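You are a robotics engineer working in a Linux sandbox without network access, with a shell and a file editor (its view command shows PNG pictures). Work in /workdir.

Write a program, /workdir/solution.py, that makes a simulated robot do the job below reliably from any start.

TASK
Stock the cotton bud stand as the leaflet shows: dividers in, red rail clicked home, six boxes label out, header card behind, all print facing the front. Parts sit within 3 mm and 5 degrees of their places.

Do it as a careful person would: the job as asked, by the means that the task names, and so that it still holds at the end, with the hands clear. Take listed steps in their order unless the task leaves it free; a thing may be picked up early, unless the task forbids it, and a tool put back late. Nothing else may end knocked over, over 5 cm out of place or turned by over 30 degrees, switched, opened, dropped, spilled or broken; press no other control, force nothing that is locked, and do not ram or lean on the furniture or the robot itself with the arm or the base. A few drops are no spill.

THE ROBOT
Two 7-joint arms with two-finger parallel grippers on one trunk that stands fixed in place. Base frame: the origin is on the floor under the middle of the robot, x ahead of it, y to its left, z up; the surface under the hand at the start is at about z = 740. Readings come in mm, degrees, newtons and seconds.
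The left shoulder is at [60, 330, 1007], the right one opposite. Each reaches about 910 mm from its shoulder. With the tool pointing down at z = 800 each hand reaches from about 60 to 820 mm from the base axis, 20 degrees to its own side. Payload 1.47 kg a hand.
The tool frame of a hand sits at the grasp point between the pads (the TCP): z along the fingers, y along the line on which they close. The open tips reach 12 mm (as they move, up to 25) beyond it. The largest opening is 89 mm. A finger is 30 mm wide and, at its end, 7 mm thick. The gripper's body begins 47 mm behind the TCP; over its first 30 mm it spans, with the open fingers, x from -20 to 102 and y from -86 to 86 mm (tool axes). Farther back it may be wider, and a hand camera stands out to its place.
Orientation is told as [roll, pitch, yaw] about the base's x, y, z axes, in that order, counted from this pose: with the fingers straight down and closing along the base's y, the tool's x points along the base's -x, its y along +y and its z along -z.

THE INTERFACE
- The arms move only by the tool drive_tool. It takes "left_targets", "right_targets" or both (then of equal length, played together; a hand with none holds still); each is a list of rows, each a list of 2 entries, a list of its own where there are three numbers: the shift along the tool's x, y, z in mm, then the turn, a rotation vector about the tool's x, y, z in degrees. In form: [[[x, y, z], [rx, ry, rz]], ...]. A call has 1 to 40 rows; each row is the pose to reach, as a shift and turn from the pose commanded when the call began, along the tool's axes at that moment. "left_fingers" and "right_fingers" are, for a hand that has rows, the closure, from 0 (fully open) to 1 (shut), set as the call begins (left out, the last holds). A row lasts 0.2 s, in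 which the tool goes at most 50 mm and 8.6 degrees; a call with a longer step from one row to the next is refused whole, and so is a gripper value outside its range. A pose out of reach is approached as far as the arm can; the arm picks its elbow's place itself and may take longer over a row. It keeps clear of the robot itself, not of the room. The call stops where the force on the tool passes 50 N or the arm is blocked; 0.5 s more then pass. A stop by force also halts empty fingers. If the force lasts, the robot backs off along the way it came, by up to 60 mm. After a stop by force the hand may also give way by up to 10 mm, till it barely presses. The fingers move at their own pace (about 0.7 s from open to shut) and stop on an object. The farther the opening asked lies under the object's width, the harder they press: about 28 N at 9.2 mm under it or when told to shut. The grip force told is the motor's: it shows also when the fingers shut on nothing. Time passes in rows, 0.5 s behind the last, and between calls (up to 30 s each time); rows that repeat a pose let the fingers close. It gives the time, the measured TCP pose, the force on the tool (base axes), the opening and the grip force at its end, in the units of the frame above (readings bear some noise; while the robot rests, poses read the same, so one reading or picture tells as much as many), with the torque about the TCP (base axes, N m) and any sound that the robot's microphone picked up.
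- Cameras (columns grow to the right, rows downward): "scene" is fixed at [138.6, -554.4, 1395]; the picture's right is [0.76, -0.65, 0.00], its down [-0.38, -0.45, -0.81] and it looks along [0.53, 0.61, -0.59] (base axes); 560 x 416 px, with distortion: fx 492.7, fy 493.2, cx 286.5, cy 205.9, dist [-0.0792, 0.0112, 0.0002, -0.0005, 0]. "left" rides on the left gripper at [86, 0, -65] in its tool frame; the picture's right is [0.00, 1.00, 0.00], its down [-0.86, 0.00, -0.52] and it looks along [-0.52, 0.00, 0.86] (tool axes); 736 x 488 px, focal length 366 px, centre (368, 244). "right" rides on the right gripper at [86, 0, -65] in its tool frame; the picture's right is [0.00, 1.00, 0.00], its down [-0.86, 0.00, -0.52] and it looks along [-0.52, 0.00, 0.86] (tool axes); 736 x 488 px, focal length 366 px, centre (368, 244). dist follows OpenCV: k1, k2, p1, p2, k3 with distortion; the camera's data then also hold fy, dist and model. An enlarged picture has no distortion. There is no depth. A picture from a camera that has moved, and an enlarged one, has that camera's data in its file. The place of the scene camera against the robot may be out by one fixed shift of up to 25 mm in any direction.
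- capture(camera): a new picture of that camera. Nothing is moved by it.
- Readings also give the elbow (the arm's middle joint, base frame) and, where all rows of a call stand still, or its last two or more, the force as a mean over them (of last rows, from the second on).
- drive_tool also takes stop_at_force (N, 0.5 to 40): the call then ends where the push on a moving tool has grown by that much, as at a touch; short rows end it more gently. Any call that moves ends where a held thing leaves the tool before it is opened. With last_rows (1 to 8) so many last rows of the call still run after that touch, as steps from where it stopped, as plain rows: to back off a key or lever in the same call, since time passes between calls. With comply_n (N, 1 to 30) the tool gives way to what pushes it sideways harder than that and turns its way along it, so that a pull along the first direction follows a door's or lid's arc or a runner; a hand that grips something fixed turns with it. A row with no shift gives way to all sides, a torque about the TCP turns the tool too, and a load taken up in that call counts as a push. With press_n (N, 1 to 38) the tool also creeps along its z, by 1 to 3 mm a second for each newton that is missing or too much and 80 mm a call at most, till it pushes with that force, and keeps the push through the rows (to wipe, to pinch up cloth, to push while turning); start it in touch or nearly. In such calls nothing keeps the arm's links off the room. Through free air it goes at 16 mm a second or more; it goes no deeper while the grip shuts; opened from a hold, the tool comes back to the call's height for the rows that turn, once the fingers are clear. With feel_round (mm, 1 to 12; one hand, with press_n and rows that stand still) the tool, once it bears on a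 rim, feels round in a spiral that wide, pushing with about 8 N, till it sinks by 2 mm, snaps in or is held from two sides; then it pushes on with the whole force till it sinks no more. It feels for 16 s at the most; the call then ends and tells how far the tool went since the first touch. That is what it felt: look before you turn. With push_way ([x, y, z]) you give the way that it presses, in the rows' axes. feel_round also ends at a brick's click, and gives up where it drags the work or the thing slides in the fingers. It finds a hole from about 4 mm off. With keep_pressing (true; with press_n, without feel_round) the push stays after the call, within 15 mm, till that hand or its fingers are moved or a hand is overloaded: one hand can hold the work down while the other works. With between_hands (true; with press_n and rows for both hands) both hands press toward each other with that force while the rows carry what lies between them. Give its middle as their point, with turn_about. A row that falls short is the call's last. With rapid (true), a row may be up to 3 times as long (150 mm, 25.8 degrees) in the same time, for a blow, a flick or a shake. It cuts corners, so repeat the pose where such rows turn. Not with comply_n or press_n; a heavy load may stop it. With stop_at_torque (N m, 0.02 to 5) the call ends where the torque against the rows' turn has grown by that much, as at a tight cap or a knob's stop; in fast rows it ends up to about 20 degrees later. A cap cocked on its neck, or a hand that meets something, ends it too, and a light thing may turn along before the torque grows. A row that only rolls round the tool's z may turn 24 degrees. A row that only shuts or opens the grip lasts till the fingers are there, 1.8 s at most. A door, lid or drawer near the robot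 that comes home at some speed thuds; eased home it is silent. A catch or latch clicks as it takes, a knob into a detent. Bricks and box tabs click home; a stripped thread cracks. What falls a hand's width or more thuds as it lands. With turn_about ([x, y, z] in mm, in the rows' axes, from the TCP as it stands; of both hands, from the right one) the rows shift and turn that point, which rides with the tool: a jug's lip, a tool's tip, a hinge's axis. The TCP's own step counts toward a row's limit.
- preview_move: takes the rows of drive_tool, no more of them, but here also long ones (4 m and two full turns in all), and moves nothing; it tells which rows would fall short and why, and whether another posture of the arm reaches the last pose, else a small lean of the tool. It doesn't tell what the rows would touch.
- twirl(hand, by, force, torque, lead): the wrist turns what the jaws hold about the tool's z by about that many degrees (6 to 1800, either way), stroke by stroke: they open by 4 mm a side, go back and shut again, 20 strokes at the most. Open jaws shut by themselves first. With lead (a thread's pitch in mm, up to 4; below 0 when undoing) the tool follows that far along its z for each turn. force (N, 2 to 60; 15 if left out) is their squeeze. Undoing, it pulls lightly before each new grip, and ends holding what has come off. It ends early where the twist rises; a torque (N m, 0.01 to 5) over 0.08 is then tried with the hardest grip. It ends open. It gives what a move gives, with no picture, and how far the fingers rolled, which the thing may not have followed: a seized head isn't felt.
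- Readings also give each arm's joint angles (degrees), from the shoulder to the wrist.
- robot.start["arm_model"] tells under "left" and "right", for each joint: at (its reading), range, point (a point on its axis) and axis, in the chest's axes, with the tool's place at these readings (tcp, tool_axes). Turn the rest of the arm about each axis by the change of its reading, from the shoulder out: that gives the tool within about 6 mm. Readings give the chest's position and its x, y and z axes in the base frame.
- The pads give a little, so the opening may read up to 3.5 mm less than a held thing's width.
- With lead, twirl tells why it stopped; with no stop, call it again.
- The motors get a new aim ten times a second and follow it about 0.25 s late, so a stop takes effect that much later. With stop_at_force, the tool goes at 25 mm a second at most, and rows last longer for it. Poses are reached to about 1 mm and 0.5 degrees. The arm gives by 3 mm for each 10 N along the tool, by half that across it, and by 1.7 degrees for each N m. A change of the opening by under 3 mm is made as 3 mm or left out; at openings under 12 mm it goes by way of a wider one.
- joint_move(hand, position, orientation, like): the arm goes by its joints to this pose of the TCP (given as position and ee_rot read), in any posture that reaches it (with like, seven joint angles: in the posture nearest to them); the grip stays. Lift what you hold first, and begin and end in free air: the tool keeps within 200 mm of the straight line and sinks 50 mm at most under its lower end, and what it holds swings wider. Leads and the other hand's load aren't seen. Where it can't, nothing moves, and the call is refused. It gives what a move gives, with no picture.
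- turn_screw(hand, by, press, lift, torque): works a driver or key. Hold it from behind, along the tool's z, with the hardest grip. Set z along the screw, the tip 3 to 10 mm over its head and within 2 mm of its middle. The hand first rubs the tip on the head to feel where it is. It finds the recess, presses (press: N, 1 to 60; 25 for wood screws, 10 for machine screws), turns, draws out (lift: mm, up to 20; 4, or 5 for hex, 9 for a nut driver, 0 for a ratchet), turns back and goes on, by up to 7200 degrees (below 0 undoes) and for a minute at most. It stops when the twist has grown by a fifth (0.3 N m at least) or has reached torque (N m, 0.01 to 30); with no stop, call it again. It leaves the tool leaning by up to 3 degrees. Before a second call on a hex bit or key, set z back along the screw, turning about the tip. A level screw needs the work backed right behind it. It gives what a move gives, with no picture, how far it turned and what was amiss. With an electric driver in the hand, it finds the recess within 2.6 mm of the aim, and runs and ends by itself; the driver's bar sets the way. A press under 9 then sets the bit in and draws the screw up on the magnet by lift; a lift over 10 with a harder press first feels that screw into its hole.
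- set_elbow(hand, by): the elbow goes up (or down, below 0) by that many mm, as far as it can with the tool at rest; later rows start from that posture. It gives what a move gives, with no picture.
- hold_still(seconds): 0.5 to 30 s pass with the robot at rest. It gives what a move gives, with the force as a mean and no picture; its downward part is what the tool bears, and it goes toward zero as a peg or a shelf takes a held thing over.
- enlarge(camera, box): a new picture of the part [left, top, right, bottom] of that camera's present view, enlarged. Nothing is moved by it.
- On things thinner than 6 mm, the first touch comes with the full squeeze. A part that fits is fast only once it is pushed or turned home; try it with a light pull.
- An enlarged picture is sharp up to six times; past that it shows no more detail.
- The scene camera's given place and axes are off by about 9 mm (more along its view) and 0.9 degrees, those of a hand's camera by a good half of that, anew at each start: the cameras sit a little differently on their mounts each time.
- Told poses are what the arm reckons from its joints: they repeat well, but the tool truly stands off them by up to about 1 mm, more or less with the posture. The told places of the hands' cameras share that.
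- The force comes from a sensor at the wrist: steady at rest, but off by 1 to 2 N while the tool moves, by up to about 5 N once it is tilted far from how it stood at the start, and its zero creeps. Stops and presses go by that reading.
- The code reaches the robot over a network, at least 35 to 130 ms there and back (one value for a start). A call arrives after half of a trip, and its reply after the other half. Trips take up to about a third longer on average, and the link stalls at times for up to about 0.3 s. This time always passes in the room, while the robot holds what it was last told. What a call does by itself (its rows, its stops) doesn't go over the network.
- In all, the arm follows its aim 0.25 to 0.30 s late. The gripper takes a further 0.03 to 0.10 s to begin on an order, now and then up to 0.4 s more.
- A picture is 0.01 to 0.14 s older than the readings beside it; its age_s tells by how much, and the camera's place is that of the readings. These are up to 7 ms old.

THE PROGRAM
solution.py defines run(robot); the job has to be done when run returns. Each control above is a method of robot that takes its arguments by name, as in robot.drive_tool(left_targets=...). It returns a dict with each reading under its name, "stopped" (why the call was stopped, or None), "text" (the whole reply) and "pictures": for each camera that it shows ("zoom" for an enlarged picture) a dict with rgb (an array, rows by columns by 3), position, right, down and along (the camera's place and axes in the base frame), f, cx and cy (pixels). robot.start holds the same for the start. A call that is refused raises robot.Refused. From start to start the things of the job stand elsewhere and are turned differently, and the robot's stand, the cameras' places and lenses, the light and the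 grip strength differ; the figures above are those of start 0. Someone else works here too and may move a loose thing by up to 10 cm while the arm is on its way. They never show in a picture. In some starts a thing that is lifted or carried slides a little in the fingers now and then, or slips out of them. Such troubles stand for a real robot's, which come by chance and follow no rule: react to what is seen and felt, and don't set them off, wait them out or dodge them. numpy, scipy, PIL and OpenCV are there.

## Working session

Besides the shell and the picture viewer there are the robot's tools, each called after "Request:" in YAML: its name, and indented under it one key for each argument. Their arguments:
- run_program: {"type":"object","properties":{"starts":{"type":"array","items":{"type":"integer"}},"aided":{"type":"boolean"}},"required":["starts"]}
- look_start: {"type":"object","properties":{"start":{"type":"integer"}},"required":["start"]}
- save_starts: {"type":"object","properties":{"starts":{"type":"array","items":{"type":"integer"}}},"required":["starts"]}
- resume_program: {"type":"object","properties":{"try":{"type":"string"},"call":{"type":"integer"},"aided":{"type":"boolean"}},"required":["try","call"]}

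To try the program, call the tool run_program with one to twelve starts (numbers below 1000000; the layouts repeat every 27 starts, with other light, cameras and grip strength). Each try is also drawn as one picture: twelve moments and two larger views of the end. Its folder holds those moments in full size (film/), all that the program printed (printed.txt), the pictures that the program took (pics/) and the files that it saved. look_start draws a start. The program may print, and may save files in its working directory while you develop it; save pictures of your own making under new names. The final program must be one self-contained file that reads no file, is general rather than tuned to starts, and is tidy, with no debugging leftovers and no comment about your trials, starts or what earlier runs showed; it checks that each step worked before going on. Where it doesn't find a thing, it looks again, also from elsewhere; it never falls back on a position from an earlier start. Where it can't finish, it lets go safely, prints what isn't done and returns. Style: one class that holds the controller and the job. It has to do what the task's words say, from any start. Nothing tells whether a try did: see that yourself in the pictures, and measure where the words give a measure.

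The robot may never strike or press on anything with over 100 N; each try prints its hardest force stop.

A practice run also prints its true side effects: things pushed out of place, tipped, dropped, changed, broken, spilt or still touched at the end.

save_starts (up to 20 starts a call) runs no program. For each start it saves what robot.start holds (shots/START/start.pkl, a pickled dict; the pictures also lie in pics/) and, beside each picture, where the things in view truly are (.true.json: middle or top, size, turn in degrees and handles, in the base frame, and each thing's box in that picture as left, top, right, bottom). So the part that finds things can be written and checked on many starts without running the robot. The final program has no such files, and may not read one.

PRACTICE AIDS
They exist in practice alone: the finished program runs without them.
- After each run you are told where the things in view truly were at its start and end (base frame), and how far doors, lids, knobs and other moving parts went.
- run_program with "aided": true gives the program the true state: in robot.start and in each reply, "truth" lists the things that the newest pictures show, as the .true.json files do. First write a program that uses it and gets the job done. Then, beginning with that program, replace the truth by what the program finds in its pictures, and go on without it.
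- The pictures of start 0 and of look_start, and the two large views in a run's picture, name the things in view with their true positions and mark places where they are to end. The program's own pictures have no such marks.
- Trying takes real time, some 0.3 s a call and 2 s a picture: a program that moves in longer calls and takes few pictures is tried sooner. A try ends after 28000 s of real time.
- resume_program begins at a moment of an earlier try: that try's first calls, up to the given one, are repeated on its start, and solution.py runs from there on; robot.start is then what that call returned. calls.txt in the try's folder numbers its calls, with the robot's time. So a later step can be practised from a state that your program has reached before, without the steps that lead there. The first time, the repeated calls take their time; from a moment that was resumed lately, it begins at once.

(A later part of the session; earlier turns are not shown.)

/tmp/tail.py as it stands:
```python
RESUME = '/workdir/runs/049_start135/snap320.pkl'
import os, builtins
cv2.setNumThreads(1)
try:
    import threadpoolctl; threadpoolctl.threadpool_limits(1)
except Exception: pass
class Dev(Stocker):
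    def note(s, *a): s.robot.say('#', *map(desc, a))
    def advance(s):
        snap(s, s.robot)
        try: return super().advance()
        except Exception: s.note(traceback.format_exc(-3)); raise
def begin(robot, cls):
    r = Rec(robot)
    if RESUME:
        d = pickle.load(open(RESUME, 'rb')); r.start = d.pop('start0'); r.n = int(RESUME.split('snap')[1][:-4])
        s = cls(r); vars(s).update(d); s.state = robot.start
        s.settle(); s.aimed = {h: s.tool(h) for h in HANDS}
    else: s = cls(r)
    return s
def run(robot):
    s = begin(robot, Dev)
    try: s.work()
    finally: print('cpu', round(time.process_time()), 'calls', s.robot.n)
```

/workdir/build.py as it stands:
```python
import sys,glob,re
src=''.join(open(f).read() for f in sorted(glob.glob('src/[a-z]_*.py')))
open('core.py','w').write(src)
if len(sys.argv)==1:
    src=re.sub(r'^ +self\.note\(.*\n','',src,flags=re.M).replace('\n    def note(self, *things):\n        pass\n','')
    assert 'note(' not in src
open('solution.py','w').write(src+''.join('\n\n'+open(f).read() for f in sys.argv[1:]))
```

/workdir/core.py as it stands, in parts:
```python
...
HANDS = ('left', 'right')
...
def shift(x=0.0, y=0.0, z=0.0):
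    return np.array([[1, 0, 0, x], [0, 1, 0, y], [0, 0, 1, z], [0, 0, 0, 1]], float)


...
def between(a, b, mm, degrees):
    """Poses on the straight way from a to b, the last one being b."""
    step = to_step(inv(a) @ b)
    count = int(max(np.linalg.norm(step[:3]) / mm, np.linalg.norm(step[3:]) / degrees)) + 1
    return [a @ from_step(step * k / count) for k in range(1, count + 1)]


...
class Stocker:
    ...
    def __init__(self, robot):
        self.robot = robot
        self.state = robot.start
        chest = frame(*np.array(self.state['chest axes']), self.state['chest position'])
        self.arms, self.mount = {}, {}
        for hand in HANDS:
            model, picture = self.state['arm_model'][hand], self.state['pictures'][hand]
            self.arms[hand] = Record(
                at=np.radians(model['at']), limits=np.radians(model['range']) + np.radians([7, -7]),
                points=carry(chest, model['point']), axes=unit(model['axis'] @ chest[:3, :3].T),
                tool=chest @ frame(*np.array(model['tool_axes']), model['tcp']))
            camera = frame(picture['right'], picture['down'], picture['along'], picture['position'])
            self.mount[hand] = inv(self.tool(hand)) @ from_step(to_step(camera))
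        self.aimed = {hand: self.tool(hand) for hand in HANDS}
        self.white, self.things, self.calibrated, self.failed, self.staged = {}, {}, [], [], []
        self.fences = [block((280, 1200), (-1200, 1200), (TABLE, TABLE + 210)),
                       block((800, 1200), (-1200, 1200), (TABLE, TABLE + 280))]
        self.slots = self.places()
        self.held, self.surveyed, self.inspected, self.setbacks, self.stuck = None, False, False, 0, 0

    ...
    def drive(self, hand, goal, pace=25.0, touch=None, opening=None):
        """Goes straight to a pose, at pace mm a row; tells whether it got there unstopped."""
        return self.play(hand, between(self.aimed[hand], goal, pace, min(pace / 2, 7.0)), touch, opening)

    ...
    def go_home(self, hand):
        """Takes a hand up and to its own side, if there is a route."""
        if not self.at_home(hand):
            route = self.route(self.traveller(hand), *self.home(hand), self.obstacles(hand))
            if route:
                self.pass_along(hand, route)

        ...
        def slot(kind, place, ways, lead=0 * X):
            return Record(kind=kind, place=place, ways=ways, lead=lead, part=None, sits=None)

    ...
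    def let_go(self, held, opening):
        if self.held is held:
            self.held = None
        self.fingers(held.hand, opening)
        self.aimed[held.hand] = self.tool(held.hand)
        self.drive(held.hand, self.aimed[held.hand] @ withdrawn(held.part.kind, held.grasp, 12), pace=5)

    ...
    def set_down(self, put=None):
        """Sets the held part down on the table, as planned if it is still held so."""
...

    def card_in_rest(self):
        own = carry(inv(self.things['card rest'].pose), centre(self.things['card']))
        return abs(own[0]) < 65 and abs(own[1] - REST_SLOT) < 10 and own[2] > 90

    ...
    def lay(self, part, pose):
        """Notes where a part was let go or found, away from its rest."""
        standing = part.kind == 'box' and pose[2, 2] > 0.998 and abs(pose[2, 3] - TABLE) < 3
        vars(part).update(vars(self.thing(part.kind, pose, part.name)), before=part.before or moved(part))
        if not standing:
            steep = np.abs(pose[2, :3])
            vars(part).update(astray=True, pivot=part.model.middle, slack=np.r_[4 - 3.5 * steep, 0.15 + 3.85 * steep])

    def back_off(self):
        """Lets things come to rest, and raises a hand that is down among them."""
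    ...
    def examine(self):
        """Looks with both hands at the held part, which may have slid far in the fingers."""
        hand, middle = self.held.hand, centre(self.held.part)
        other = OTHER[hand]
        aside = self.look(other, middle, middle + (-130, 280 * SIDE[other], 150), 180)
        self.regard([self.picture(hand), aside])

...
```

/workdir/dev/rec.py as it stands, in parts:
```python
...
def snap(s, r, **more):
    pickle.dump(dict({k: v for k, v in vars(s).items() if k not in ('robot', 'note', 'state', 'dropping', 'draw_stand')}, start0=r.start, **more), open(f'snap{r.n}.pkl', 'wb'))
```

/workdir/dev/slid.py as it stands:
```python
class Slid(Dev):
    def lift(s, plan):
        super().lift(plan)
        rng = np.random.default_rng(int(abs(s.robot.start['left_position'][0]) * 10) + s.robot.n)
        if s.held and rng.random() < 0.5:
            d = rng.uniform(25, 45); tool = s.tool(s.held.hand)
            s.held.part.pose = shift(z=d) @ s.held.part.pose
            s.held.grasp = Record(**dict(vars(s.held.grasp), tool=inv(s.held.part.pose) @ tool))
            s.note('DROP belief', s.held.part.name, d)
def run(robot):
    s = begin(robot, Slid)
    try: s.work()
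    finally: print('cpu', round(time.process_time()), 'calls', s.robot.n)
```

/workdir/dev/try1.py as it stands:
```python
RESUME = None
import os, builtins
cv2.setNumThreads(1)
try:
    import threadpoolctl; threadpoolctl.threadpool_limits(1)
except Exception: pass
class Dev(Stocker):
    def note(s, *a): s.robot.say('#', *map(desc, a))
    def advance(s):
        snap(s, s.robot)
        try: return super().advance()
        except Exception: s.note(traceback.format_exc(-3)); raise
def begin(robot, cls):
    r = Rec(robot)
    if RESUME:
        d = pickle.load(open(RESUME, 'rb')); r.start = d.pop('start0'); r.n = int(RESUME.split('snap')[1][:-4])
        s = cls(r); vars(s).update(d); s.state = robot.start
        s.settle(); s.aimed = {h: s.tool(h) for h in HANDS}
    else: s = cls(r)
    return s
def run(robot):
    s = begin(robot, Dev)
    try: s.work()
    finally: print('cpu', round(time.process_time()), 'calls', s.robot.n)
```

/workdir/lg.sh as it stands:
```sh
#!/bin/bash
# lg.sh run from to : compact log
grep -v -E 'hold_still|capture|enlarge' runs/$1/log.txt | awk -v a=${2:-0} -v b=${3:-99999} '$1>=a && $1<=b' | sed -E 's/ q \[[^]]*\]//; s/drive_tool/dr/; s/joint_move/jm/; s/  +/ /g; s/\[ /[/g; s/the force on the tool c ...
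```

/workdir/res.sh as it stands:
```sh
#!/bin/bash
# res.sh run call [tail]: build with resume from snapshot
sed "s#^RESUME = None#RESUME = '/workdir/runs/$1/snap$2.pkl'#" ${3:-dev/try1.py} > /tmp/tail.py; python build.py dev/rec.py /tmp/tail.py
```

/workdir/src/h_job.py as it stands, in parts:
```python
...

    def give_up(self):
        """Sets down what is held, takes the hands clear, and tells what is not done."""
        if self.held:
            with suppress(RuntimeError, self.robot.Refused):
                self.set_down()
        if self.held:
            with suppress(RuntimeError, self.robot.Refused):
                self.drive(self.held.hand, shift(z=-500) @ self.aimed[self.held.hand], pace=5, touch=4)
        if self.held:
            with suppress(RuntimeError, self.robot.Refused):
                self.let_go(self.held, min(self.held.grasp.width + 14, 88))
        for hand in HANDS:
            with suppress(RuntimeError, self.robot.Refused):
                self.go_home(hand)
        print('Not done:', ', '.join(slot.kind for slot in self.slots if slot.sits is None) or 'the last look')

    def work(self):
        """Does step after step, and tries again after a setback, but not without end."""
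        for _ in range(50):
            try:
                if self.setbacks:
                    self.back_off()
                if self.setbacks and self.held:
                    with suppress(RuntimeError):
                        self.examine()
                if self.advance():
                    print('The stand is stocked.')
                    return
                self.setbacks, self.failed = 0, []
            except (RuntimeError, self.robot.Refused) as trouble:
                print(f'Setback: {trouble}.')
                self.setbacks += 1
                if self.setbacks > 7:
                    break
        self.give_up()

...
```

Request:
run_program:
  starts: [145,146,147,148,149,150]
  aided: true

```text
start 145: the program ran to its end; ended at 889 s after 490 calls; force stops 0; side effects: none; picture: runs/053_start145/film.png
truly, at the start (base frame, mm): cotton bud stand middle [669.0, 41.0, 780.0], turned -100.0 degrees; lane divider middle [590.0, 434.0, 798.0], turned 11.0 degrees; lane divider middle [678.0, -369.0, 798.0], turned 26.0 degrees; header card middle [583.0, 474.0, 841.0], turned 11.0 degrees; new bud box middle [441.0, 340.0, 778.0], turned 24.0 degrees; new bud box middle [572.0, 310.0, 778.0], turned 64.0 degrees; new bud box middle [703.0, 302.0, 778.0], turned -93.0 degrees; new bud box middle [485.0, -210.0, 778.0], turned 70.0 degrees; new bud box middle [618.0, -235.0, 778.0], turned -108.0 degrees; new bud box middle [725.0, -226.0, 778.0], turned -95.0 degrees; price rail middle [465.0, 60.0, 761.0], turned -92.0 degrees; almond ticket middle [480.0, -635.0, 771.0], turned -90.0 degrees; wild fig ticket middle [480.0, -710.0, 771.0], turned -90.0 degrees; ticket rest middle [480.0, -710.0, 751.0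], turned -90.0 degrees; tester stand middle [595.0, -710.0, 757.0], turned -90.0 degrees; almond tester middle [520.0, -485.0, 792.0], turned -10.0 degrees
truly, at the end (base frame, mm): cotton bud stand middle [653.0, 40.0, 780.0], turned -94.0 degrees; lane divider middle [656.0, 97.0, 799.0], turned -5.0 degrees; lane divider middle [647.0, -17.0, 799.0], turned -4.0 degrees; header card middle [722.0, 35.0, 871.0], turned -94.0 degrees; new bud box middle [678.0, 39.0, 844.0], turned -94.0 degrees; new bud box middle [618.0, 158.0, 796.0], turned -94.0 degrees; new bud box middle [686.0, 153.0, 844.0], turned -94.0 degrees; new bud box middle [599.0, -72.0, 796.0], turned -94.0 degrees; new bud box middle [669.0, -76.0, 844.0], turned -94.0 degrees; new bud box middle [609.0, 43.0, 796.0], turned -94.0 degrees; price rail middle [583.0, 45.0, 762.0], turned -94.0 degrees; almond tester middle [520.0, -485.0, 792.0], turned -10.0 degrees
Setback: the left hand did not get through.
Setback: there is no room to set the box 3 down.
Setback: the right hand did not get through.
Setback: the left hand did not get through.
The stand is stocked.
cpu 119 calls 490

start 146: the program ran to its end; ended at 1216 s after 648 calls; force stops 0; side effects: none; picture: runs/053_start146/film.png
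truly, at the start (base frame, mm): cotton bud stand middle [700.0, 94.0, 780.0], turned -89.0 degrees; lane divider middle [727.0, 478.0, 798.0], turned -3.0 degrees; lane divider middle [725.0, -326.0, 798.0], turned -16.0 degrees; header card middle [729.0, 519.0, 841.0], turned -3.0 degrees; new bud box middle [450.0, 272.0, 778.0], turned -94.0 degrees; new bud box middle [625.0, 356.0, 778.0], turned 96.0 degrees; new bud box middle [770.0, 352.0, 778.0], turned -86.0 degrees; new bud box middle [416.0, -131.0, 778.0], turned 75.0 degrees; new bud box middle [599.0, -180.0, 778.0], turned -75.0 degrees; new bud box middle [785.0, -187.0, 778.0], turned -21.0 degrees; price rail middle [534.0, 111.0, 761.0], turned -96.0 degrees; rail rest middle [534.0, 111.0, 747.0], turned -96.0 degrees
truly, at the end (base frame, mm): cotton bud stand middle [690.0, 92.0, 780.0], turned -86.0 degrees; lane divider middle [685.0, 149.0, 798.0], turned 4.0 degrees; lane divider middle [692.0, 35.0, 799.0], turned 4.0 degrees; header card middle [759.0, 98.0, 871.0], turned -86.0 degrees; new bud box middle [716.0, 94.0, 844.0], turned -85.0 degrees; new bud box middle [707.0, 209.0, 844.0], turned -86.0 degrees; new bud box middle [636.0, 203.0, 796.0], turned -86.0 degrees; new bud box middle [646.0, 89.0, 796.0], turned -86.0 degrees; new bud box middle [724.0, -21.0, 844.0], turned -86.0 degrees; new bud box middle [653.0, -26.0, 796.0], turned -86.0 degrees; price rail middle [620.0, 87.0, 762.0], turned -86.0 degrees; almond tester middle [520.0, -435.0, 792.0], turned -10.0 degrees; wild fig tester middle [605.0, -425.0, 792.0], turned -78.0 degrees
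Setback: the rail slipped out of the fingers.
Setback: the box 4 is not where it was.
Setback: the box 5 is not where it was.
Setback: the box 2 slipped out of the fingers.
Setback: the box 1 is not where it was.
The stand is stocked.
cpu 138 calls 648

start 147: the program ran to its end; ended at 1008 s after 519 calls; force stops 0; side effects: none; picture: runs/053_start147/film.png
truly, at the start (base frame, mm): cotton bud stand middle [643.0, 145.0, 780.0], turned -96.0 degrees; lane divider middle [608.0, 525.0, 798.0], turned 1.0 degrees; lane divider middle [712.0, -262.0, 798.0], turned 1.0 degrees; header card middle [607.0, 565.0, 841.0], turned 1.0 degrees; new bud box middle [544.0, 424.0, 778.0], turned -81.0 degrees; new bud box middle [635.0, 432.0, 778.0], turned 90.0 degrees; new bud box middle [719.0, 420.0, 778.0], turned -80.0 degrees; new bud box middle [509.0, -119.0, 778.0], turned 76.0 degrees; new bud box middle [614.0, -157.0, 778.0], turned -89.0 degrees; new bud box middle [777.0, -116.0, 778.0], turned -84.0 degrees; price rail middle [460.0, 140.0, 761.0], turned -94.0 degrees; rail rest middle [460.0, 140.0, 747.0], turned -94.0 degrees
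truly, at the end (base frame, mm): cotton bud stand middle [643.0, 145.0, 780.0], turned -96.0 degrees; lane divider middle [648.0, 202.0, 798.0], turned -5.0 degrees; lane divider middle [636.0, 88.0, 799.0], turned -6.0 degrees; header card middle [713.0, 139.0, 871.0], turned -96.0 degrees; new bud box middle [680.0, 257.0, 844.0], turned -96.0 degrees; new bud box middle [657.0, 28.0, 844.0], turned -96.0 degrees; new bud box middle [669.0, 142.0, 844.0], turned -96.0 degrees; new bud box middle [610.0, 262.0, 796.0], turned -96.0 degrees; new bud box middle [600.0, 150.0, 796.0], turned -96.0 degrees; new bud box middle [587.0, 35.0, 796.0], turned -96.0 degrees; price rail middle [574.0, 152.0, 762.0], turned -96.0 degrees; almond tester middle [520.0, -385.0, 792.0], turned -10.0 degrees; wild fig tester middle [605.0, -375.0, 792.0], turned -78.0 degrees; almond ticket middle [480.0, -535.0, 771.0], turned -90.0 degrees
Setback: the left hand did not get through.
Setback: there is no room to set the box 3 down.
Setback: the right hand did not get through.
Setback: there is no room to set the box 2 down.
Setback: the box 2 is not where it was.
The stand is stocked.
cpu 155 calls 519

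start 148: the program ran to its end; ended at 910 s after 509 calls; force stops 0; side effects: none; picture: runs/053_start148/film.png
truly, at the start (base frame, mm): cotton bud stand middle [681.0, 16.0, 780.0], turned -90.0 degrees; lane divider middle [576.0, 372.0, 798.0], turned -10.0 degrees; lane divider middle [591.0, -419.0, 798.0], turned 18.0 degrees; header card middle [583.0, 412.0, 841.0], turned -10.0 degrees; new bud box middle [410.0, 158.0, 778.0], turned -75.0 degrees; new bud box middle [601.0, 262.0, 778.0], turned 98.0 degrees; new bud box middle [754.0, 303.0, 778.0], turned -109.0 degrees; new bud box middle [438.0, -286.0, 778.0], turned 9.0 degrees; new bud box middle [608.0, -270.0, 778.0], turned -101.0 degrees; new bud box middle [763.0, -283.0, 778.0], turned -111.0 degrees; price rail middle [516.0, -31.0, 761.0], turned -86.0 degrees; divider rest middle [591.0, -419.0, 755.0], turned 18.0 degrees; almond tester middle [520.0, -535.0, 792.0], turned -10.0 degrees; rail rest middle [516.0, -31.0, 747.0], turned -86.0 degrees; wild fig tester middle [605.0, -525.0, 792.0], turned -78.0 degrees; olive leaf tester middle [690.0, -535.0, 792.0], turned -110.0 degrees
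truly, at the end (base frame, mm): cotton bud stand middle [676.0, 15.0, 780.0], turned -88.0 degrees; lane divider middle [673.0, 72.0, 799.0], turned 2.0 degrees; lane divider middle [677.0, -42.0, 799.0], turned 2.0 degrees; header card middle [746.0, 18.0, 871.0], turned -88.0 degrees; new bud box middle [701.0, 16.0, 844.0], turned -88.0 degrees; new bud box middle [633.0, 13.0, 796.0], turned -88.0 degrees; new bud box middle [697.0, 130.0, 844.0], turned -88.0 degrees; new bud box middle [635.0, -104.0, 796.0], turned -88.0 degrees; new bud box middle [705.0, -100.0, 844.0], turned -88.0 degrees; new bud box middle [628.0, 129.0, 796.0], turned -88.0 degrees; price rail middle [606.0, 13.0, 762.0], turned -88.0 degrees; almond tester middle [520.0, -535.0, 792.0], turned -10.0 degrees; card rest middle [579.0, 389.0, 755.0], turned -10.0 degrees
Setback: there is no room to set the box 5 down.
Setback: there is no room to set the box 4 down.
Setback: the right hand did not get through.
The stand is stocked.
cpu 118 calls 509

start 149: the program ran to its end; ended at 868 s after 451 calls; force stops 0; side effects: none; picture: runs/053_start149/film.png
truly, at the start (base frame, mm): cotton bud stand middle [704.0, 151.0, 780.0], turned -92.0 degrees; lane divider middle [703.0, 557.0, 798.0], turned 26.0 degrees; lane divider middle [717.0, -213.0, 798.0], turned 0.0 degrees; header card middle [685.0, 594.0, 841.0], turned 26.0 degrees; new bud box middle [519.0, 434.0, 778.0], turned -71.0 degrees; new bud box middle [629.0, 416.0, 778.0], turned 118.0 degrees; new bud box middle [715.0, 403.0, 778.0], turned -94.0 degrees; new bud box middle [580.0, -143.0, 778.0], turned 62.0 degrees; new bud box middle [668.0, -118.0, 778.0], turned -93.0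 degrees; new bud box middle [830.0, -119.0, 778.0], turned -47.0 degrees; price rail middle [510.0, 141.0, 761.0], turned -82.0 degrees; rail rest middle [510.0, 141.0, 747.0], turned -82.0 degrees; almond tester middle [570.0, -385.0, 792.0], turned -10.0 degrees; divider rest middle [717.0, -213.0, 755.0], turned 0.0 degrees; wild fig tester middle [655.0, -375.0, 792.0], turned -78.0 degrees
truly, at the end (base frame, mm): cotton bud stand middle [688.0, 148.0, 780.0], turned -86.0 degrees; lane divider middle [683.0, 205.0, 799.0], turned 4.0 degrees; lane divider middle [689.0, 91.0, 799.0], turned 4.0 degrees; header card middle [760.0, 629.0, 863.0], turned 26.0 degrees; new bud box middle [713.0, 150.0, 844.0], turned -86.0 degrees; new bud box middle [721.0, 35.0, 844.0], turned -86.0 degrees; new bud box middle [705.0, 265.0, 844.0], turned -86.0 degrees; new bud box middle [636.0, 259.0, 796.0], turned -88.0 degrees; new bud box middle [643.0, 144.0, 796.0], turned -86.0 degrees; new bud box middle [824.0, -119.0, 778.0], turned -43.0 degrees; price rail middle [618.0, 143.0, 762.0], turned -86.0 degrees; almond tester middle [570.0, -385.0, 792.0], turned -10.0 degrees
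Setback: there is no room to set the box 2 down.
Setback: there is no room to set the box 2 down.
Setback: there is no room to set the box 2 down.
Setback: there is no room to set the box 2 down.
Setback: there is no room to set the box 2 down.
Setback: there is no room to set the box 2 down.
Setback: there is no room to set the box 2 down.
Setback: there is no room to set the box 2 down.
Not done: box, card
cpu 110 calls 451

start 150: the program ran to its end; ended at 1234 s after 630 calls; force stops 0; side effects: none; picture: runs/053_start150/film.png
truly, at the start (base frame, mm): cotton bud stand middle [739.0, -6.0, 780.0], turned -94.0 degrees; lane divider middle [674.0, 416.0, 798.0], turned -19.0 degrees; lane divider middle [696.0, -410.0, 798.0], turned -5.0 degrees; header card middle [687.0, 455.0, 841.0], turned -19.0 degrees; new bud box middle [447.0, 241.0, 778.0], turned -88.0 degrees; new bud box middle [581.0, 288.0, 778.0], turned 84.0 degrees; new bud box middle [687.0, 275.0, 778.0], turned -123.0 degrees; new bud box middle [538.0, -301.0, 778.0], turned 105.0 degrees; new bud box middle [646.0, -306.0, 778.0], turned -94.0 degrees; new bud box middle [741.0, -288.0, 778.0], turned -78.0 degrees; price rail middle [535.0, 13.0, 761.0], turned -81.0 degrees; divider rest middle [696.0, -410.0, 755.0], turned -5.0 degrees; almond tester middle [570.0, -535.0, 792.0], turned -10.0 degrees; wild fig tester middle [655.0, -525.0, 792.0], turned -78.0 degrees; olive leaf tester middle [740.0, -535.0, 792.0], turned -110.0 degrees; rail rest middle [535.0, 13.0, 747.0], turned -81.0 degrees
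truly, at the end (base frame, mm): cotton bud stand middle [702.0, -13.0, 780.0], turned -81.0 degrees; lane divider middle [692.0, 44.0, 799.0], turned 9.0 degrees; lane divider middle [709.0, -70.0, 799.0], turned 9.0 degrees; header card middle [773.0, -1.0, 871.0], turned -81.0 degrees; new bud box middle [728.0, -9.0, 844.0], turned -81.0 degrees; new bud box middle [659.0, -20.0, 796.0], turned -81.0 degrees; new bud box middle [709.0, 105.0, 844.0], turned -81.0 degrees; new bud box middle [677.0, -134.0, 796.0], turned -81.0 degrees; new bud box middle [743.0, -122.0, 844.0], turned -81.0 degrees; new bud box middle [642.0, 95.0, 796.0], turned -81.0 degrees; price rail middle [633.0, -24.0, 762.0], turned -81.0 degrees
Setback: the left divider cannot be brought to its place as it is held.
Setback: the left divider is not to be seen in the hand.
Setback: the box 1 is not where it was.
Setback: the right hand did not get through.
Setback: the right hand did not get through.
Setback: the right hand did not get through.
The stand is stocked.
cpu 130 calls 630
```

```bash
cd /workdir && for r in 145 147 148 150; do grep -E "DROP|RuntimeError|# measured" runs/053_start$r/log.txt | grep -v raise | grep -A1 -B1 '^RuntimeError' | sed -E 's/\[stand[^s]*s=[0-9.]* n=[0-9]*\]//; s/  +/ /g; s/\[ /[/g' | cut -c1-150; echo; done; n=$(grep DROP runs/053_start149/log.txt | tail -1 | cut -d' ' -f1); W=170 ./lg.sh 053_start149 $((n-14)) $((n+22)) | sed -E 's/\[stand[^s]*s=[0-9.]* n=[0-9]*\]//'
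```

```text
114 # DROP belief left divider 25.17
RuntimeError: the left hand did not get through
127 # measured [left divider [602.4 372.6 899.7] [-0. 0. 11.1] s=0.94 n=154] [0. -0.24 -25.67 -0.1 -0.17 -0.02]
--
242 # DROP belief box 3 42.71
RuntimeError: there is no room to set the box 3 down
248 # measured [box 3 [440.4 338.8 886.2] [0.1 0.2 23.7] s=0.38 n=123] [-0.43 -0.23 0.24 -0. 0.24 -0.09]
--
332 # DROP belief box 1 38.38
RuntimeError: the right hand did not get through
342 # measured [box 1 [387.8 6.1 870.4] [-0.3 -2.3 -93.9] s=0.35 n=195] [1.26 -0.04 1.83 -0.09 -2.05 0.02]
--
374 # DROP belief box 6 30.79
RuntimeError: the left hand did not get through
383 # measured [box 6 [363.6 71.4 839.2] [-0.2 0.9 -93.9] s=0.80 n=333] [-1.52 0.01 -30.73 0.02 0.84 0.03]

237 # DROP belief box 1 32.35
RuntimeError: the left hand did not get through
247 # measured [box 1 [358. 151.2 855.3] [0.2 -12. -96. ] s=0.42 n=110] [9.3 -0.07 17.62 -0.03 -12.29 -0.09]
--
274 # DROP belief box 3 36.48
RuntimeError: there is no room to set the box 3 down
280 # measured [box 3 [633.9 433.5 875. ] [-0.1 -2.3 89.7] s=0.43 n=147] [0.44 0.1 -3.71 -0.01 -2.44 -0.12]
--
344 # DROP belief box 6 42.76
RuntimeError: the right hand did not get through
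353 # measured [box 6 [355.5 112.9 852.7] [-0.3 7.2 -95.8] s=0.41 n=267] [-3.73 -0.01 -15.87 -0.07 7.36 -0.07]
--
383 # DROP belief box 2 39.73
RuntimeError: there is no room to set the box 2 down
389 # measured [box 2 [786.2 -134.9 891. ] [9.5 11.3 -82.3] s=0.62 n=97] [21.04 0.12 8.09 -0.01 11.49 0.16]
RuntimeError: the box 2 is not where it was
444 # DROP belief box 2 40.02

261 # DROP belief box 5 30.44
RuntimeError: there is no room to set the box 5 down
267 # measured [box 5 [409. 158.4 842.7] [-0.3 0.7 -75.1] s=0.89 n=311] [-0.41 -0.52 -30.03 -0.23 0.82 -0.03]
--
328 # DROP belief box 4 32.63
RuntimeError: there is no room to set the box 4 down
334 # measured [box 4 [607.9 -268.4 875.7] [-0.1 0.9 -100.7] s=0.36 n=161] [-1.7 -0.29 0.99 -0.06 0.94 0.32]
--
427 # DROP belief box 3 39.41
RuntimeError: the right hand did not get through
436 # measured [box 3 [359.7 -1.2 838.3] [0.1 -0.9 -88. ] s=0.28 n=203] [-0.41 -0.37 -1.83 0. -0.76 0.11]

150 # measured [left divider [710.6 53.4 835. ] [0.5 -1.4 -4.2] s=0.89 n=154] [-28.5 0.31 1.68 0.17 -1.53 0.24]
RuntimeError: the left divider cannot be brought to its place as it is held
156 # measured [left divider [713.5 53.4 893.8] [0.4 -1.4 -4.2] s=0.79 n=153] [2.58 -0.1 -1.37 -0.09 0.05 -0.03]
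--
164 # measured [left divider [505.1 -28.6 1038.6] [53.2 -50.5 -135.7] s=0.45 n=206] [-1.09 0.46 -1.34 0.07 -1.52 -0.35]
RuntimeError: the left divider is not to be seen in the hand
171 # measured [left divider [505.1 -28.7 1037.9] [52.4 -50.5 -134.7] s=0.79 n=202] [-1.62 0.13 -1.53 0.05 -0.96 0. ]
--
325 # DROP belief box 1 36.89
RuntimeError: the box 1 is not where it was
382 # measured [box 1 [726.9 -10.5 873. ] [-0.4 -0.2 -81. ] s=0.92 n=275] [0.42 -0.16 -1.42 -0.35 -0.45 -0.05]
--
432 # DROP belief box 4 31.65
RuntimeError: the right hand did not get through
443 # measured [box 4 [361.7 -38.2 835.1] [-0.1 0.8 -80.9] s=0.54 n=94] [16.43 -0.11 -3.33 0.03 0.53 0.03]
--
505 # DROP belief box 3 43.1
RuntimeError: the right hand did not get through
514 # measured [box 3 [742. -300.8 889.2] [0.1 6.5 -78. ] s=0.49 n=127] [11.69 -0.32 -12.1 0.09 6.48 0.15]
--
547 # DROP belief box 2 40.91
RuntimeError: the right hand did not get through
557 # measured [box 2 [356.5 5.5 857.9] [0. 13.9 -81. ] s=0.38 n=183] [-28.54 0.24 16.29 -0. 13.92 0.09]

385 dr right t 757.1 [625.0, 219.5, 841.4] [12.0, 29.7, -80.1] F [0.4, 0.4, 0.0] w 65.5 0.3 
386 dr right t 759.3 [620.8, 199.1, 874.3] [12.0, 29.7, -80.1] F [0.0, 0.3, -0.3] w 65.2 0.0 
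389 # stand 14  [-1.06 -0.58 0.14 -0.04 -0.03 -0.08]
389 # check [box 5 [636.3 259.3 758.6] [-0.1 0.1 -87.7] s=0.90 n=408] [0.64 -0.76 0.75 -0.29 0.28 -1.61] 3.0
389 # plan box 2 right 5.85 42 43 [-33.07 0. 58.07 178.46 0. 23.49]
390 dr right t 767.9 [620.9, 199.3, 874.2] [12.0, 29.7, -80.1] F [0.1, 0.5, -0.3] w 75.2 0.0 
391 dr right t 775.9 [620.5, 199.1, 970.3] [12.0, 29.7, -80.1] F [0.2, 0.3, 0.0] w 75.2 0.1 
392 jm right t 779.3 [701.0, -48.6, 939.8] [-15.3, 14.5, 129.4] F [0.0, 0.2, 0.0] w 75.2 0.1 
393 dr right t 784.9 [784.4, -93.4, 859.4] [-15.3, 14.5, 129.5] F [0.0, 0.5, -0.6] w 75.2 0.1 
395 # close look [box 2 [830.2 -119.1 740.6] [-0.2 -0. -46.7] s=0.91 n=198]
396 dr right t 787.2 [787.6, -90.6, 861.4] [-10.3, 15.0, 130.8] F [0.2, 0.2, -0.2] w 65.2 0.0 
397 dr right t 791.2 [807.5, -94.9, 798.4] [-10.3, 15.0, 130.8] F [0.3, 0.1, 0.0] w 65.2 0.0 
398 dr right t 792.8 [808.1, -94.5, 799.8] [-10.4, 15.0, 130.7] F [-0.6, 0.7, 2.3] w 43.2 18.3 
399 dr right t 794.1 [807.5, -94.9, 812.5] [-10.4, 14.8, 130.7] F [-0.2, 0.1, -0.8] w 43.2 17.5 
399 # DROP belief box 2 31.38
399 # Traceback (most recent call last):
401 dr right t 799.5 [805.8, -96.3, 871.8] [-10.6, 14.8, 130.7] F [0.1, -0.2, -1.3] w 43.2 18.0 
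402 jm left t 800.9 [725.1, 100.8, 1035.8] [-25.3, -36.3, -36.1] F [1.1, -1.7, -1.5] w 88.8 0.0 
405 # measured  [box 2 [830.5 -111.5 862.4] [10. -3.9 -47.2] s=0.37 n=33] [-5.19 -0.18 16.27 0.01 -3.95 0.01]
405 # measured  [box 2 [816.9 -96.6 861.9] [17.3 -54.1 -60.9] s=0.42 n=163] [-25.42 0.05 15.73 -0.07 -55.3 -0.26
405 # Traceback (most recent call last):
407 dr left t 807.8 [725.3, 101.0, 1096.8] [-25.1, -36.6, -36.0] F [0.5, -1.2, -1.0] w 88.8 0.0 
408 dr right t 808.6 [806.3, -96.2, 872.3] [-10.6, 14.8, 130.7] F [0.3, 0.0, -1.1] w 42.8 18.1 ['right hand out of reach, approached as far as the arm can: row 1 (row 1: 
409 jm left t 809.8 [749.5, 63.7, 1035.0] [-5.1, -37.7, -60.1] F [0.5, -1.1, -0.9] w 88.8 0.0 
412 # measured  [box 2 [825.2 -105.9 862.1] [10. -3.7 -47.2] s=0.45 n=44] [-12.66 -0.08 15.88 -0.01 -3.71 -0.02]
412 # measured  [box 2 [818.3 -94.8 850.3] [10.2 -15.3 -49.3] s=0.42 n=152] [-25.4 0.4 3.82 -0.14 -15.48 -0.01]
412 # Traceback (most recent call last):
414 dr left t 816.8 [749.0, 63.8, 1095.4] [-5.1, -37.7, -59.9] F [0.1, -1.1, -0.6] w 88.8 0.1 
415 dr right t 818.3 [803.9, -95.9, 889.1] [-10.6, 14.8, 130.7] F [0.5, 0.2, -1.1] w 42.8 17.9 ['right hand out of reach, approached as far as the arm can: row 3 (row 3: 
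416 jm left t 819.3 [746.5, 64.6, 1051.9] [-5.1, -37.8, -59.9] F [0.5, -1.3, -0.6] w 88.8 0.1 
419 # measured  [box 2 [829.7 -113.1 879.6] [10. -4.9 -47.4] s=0.29 n=30] [-2.8 -0.09 16.68 -0. -4.89 -0.02]
419 # measured  [box 2 [832.7 -111.9 862.6] [9.9 1.1 -46.3] s=0.23 n=109] [-1.6 -0.02 -0.63 -0.04 1.18 0.06]
419 # Traceback (most recent call last):
421 dr right t 825.2 [801.7, -97.5, 908.7] [-10.9, 14.9, 130.7] F [0.0, 0.0, -1.0] w 42.8 18.1 ['right hand out of reach, approached as far as the arm can: row 3 (row 3: 
```

```bash
cd /workdir && python - <<'E'
from dev.sub import *
between('h','    def give_up(self):','    def work(self):','''    def recover(self):
        """Gets ready for another try; a part that keeps giving trouble in the fingers is taken up anew."""
        self.back_off()
        if self.held and self.setbacks > 4 and self.held.part.kind != 'card':
            self.abandon()
            self.setbacks = 1
        elif self.held:
            with suppress(RuntimeError):
                self.examine()

    def give_up(self):
        """Sets down what is held, takes the hands clear, and tells what is not done."""
        if self.held:
            with suppress(RuntimeError, self.robot.Refused):
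                self.abandon()
        for hand in HANDS:
            with suppress(RuntimeError, self.robot.Refused):
                self.go_home(hand)
        print('Not done:', ', '.join(slot.kind for slot in self.slots if slot.sits is None) or 'the last look')

''')
sub('h','''                    self.back_off()
                if self.setbacks and self.held:
                    with suppress(RuntimeError):
                        self.examine()
''','''                    self.recover()
''')
sub('f','''    def card_in_rest(self):
''','''    def abandon(self):
        """Sets the held part down on free table or, failing that, by feel right under the hand."""
        held = self.held
        with suppress(RuntimeError, self.robot.Refused):
            self.set_down()
        if self.held:
            self.drive(held.hand, shift(z=-500) @ self.aimed[held.hand], pace=5, touch=4)
            self.lay(held.part, held.part.pose)
            held.part.lost = True
            self.let_go(held, min(held.grasp.width + 14, 88))

    def card_in_rest(self):
''')
E
ls runs/053_start149/snap*; sed -n '/def recover/,$p' src/h_job.py; ./res.sh 053_start149 401 2>&1 | tail -1
```

```text
runs/053_start149/snap0.pkl
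runs/053_start149/snap172.pkl
runs/053_start149/snap227.pkl
runs/053_start149/snap270.pkl
runs/053_start149/snap298.pkl
runs/053_start149/snap327.pkl
runs/053_start149/snap359.pkl
runs/053_start149/snap389.pkl
runs/053_start149/snap405.pkl
runs/053_start149/snap412.pkl
runs/053_start149/snap419.pkl
runs/053_start149/snap425.pkl
runs/053_start149/snap431.pkl
runs/053_start149/snap437.pkl
runs/053_start149/snap443.pkl
runs/053_start149/snap47.pkl
runs/053_start149/snap82.pkl
    def recover(self):
        """Gets ready for another try; a part that keeps giving trouble in the fingers is taken up anew."""
        self.back_off()
        if self.held and self.setbacks > 4 and self.held.part.kind != 'card':
            self.abandon()
            self.setbacks = 1
        elif self.held:
            with suppress(RuntimeError):
                self.examine()

    def give_up(self):
        """Sets down what is held, takes the hands clear, and tells what is not done."""
        if self.held:
            with suppress(RuntimeError, self.robot.Refused):
                self.abandon()
        for hand in HANDS:
            with suppress(RuntimeError, self.robot.Refused):
                self.go_home(hand)
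        print('Not done:', ', '.join(slot.kind for slot in self.slots if slot.sits is None) or 'the last look')

    def work(self):
        """Does step after step, and tries again after a setback, but not without end."""
        for _ in range(50):
            try:
                if self.setbacks:
                    self.recover()
                if self.advance():
                    print('The stand is stocked.')
                    return
                self.setbacks, self.failed = 0, []
            except (RuntimeError, self.robot.Refused) as trouble:
                print(f'Setback: {trouble}.')
                self.setbacks += 1
                if self.setbacks > 7:
                    break
        self.give_up()

    def note(self, *things):
        pass


def run(robot):
    Stocker(robot).work()
```

```bash
cd /workdir && python - <<'E'
from dev.sub import *
sub('b','''        self.robot = robot
        self.state = robot.start
''','''        self.robot, self.state = robot, robot.start
        self.troubles = RuntimeError, ValueError, robot.Refused
''')
sub('h','suppress(RuntimeError, self.robot.Refused)','suppress(*self.troubles)',2)
sub('f','suppress(RuntimeError, self.robot.Refused)','suppress(*self.troubles)')
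sub('h','''            with suppress(RuntimeError):
                self.examine()''','''            with suppress(*self.troubles):
                self.examine()''')
sub('h','except (RuntimeError, self.robot.Refused) as trouble','except self.troubles as trouble')
E
sed -i "s/if k not in ('robot', 'note',/if k not in ('robot', 'troubles', 'note',/" dev/rec.py; grep -n "suppress\|except" src/*.py; ./res.sh 053_start149 425
```

```text
src/a_shapes.py:11:from contextlib import suppress
src/b_motion.py:341:        except self.robot.Refused:
src/f_hands.py:121:        with suppress(*self.troubles):
src/g_mending.py:40:            with suppress(RuntimeError):
src/h_job.py:112:            with suppress(*self.troubles):
src/h_job.py:118:            with suppress(*self.troubles):
src/h_job.py:121:            with suppress(*self.troubles):
src/h_job.py:135:            except self.troubles as trouble:
```

Request:
resume_program:
  try: "053_start149"
  call: 425
  aided: true

```text
start 149: the program ran to its end; ended at 1077 s after 131 calls; force stops 0; side effects: none; picture: runs/054_start149/film.png
truly, at the start (base frame, mm): cotton bud stand middle [704.0, 151.0, 780.0], turned -92.0 degrees; lane divider middle [703.0, 557.0, 798.0], turned 26.0 degrees; lane divider middle [717.0, -213.0, 798.0], turned 0.0 degrees; header card middle [685.0, 594.0, 841.0], turned 26.0 degrees; new bud box middle [519.0, 434.0, 778.0], turned -71.0 degrees; new bud box middle [629.0, 416.0, 778.0], turned 118.0 degrees; new bud box middle [715.0, 403.0, 778.0], turned -94.0 degrees; new bud box middle [580.0, -143.0, 778.0], turned 62.0 degrees; new bud box middle [668.0, -118.0, 778.0], turned -93.0 degrees; new bud box middle [830.0, -119.0, 778.0], turned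 -47.0 degrees; price rail middle [510.0, 141.0, 761.0], turned -82.0 degrees; rail rest middle [510.0, 141.0, 747.0], turned -82.0 degrees; almond tester middle [570.0, -385.0, 792.0], turned -10.0 degrees; divider rest middle [717.0, -213.0, 755.0], turned 0.0 degrees; wild fig tester middle [655.0, -375.0, 792.0], turned -78.0 degrees
truly, at the end (base frame, mm): cotton bud stand middle [688.0, 148.0, 780.0], turned -86.0 degrees; lane divider middle [683.0, 205.0, 799.0], turned 4.0 degrees; lane divider middle [689.0, 91.0, 799.0], turned 4.0 degrees; header card middle [759.0, 152.0, 871.0], turned -86.0 degrees; new bud box middle [713.0, 150.0, 844.0], turned -86.0 degrees; new bud box middle [721.0, 35.0, 844.0], turned -86.0 degrees; new bud box middle [705.0, 265.0, 844.0], turned -86.0 degrees; new bud box middle [636.0, 259.0, 796.0], turned -88.0 degrees; new bud box middle [643.0, 144.0, 796.0], turned -86.0 degrees; new bud box middle [651.0, 30.0, 796.0], turned -86.0 degrees; price rail middle [618.0, 143.0, 762.0], turned -86.0 degrees; almond tester middle [570.0, -385.0, 792.0], turned -10.0 degrees
Setback: there is no room to set the box 2 down.
The stand is stocked.
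cpu 26 calls 556
```

```bash
cd /workdir && python build.py && python dev/lint.py; awk 'length>120' core.py; python build.py dev/rec.py dev/try1.py
```

```text
unused run
unused method __init__
undefined set()
fit long 56
places long 46
fields never read set()
2279 lines
```

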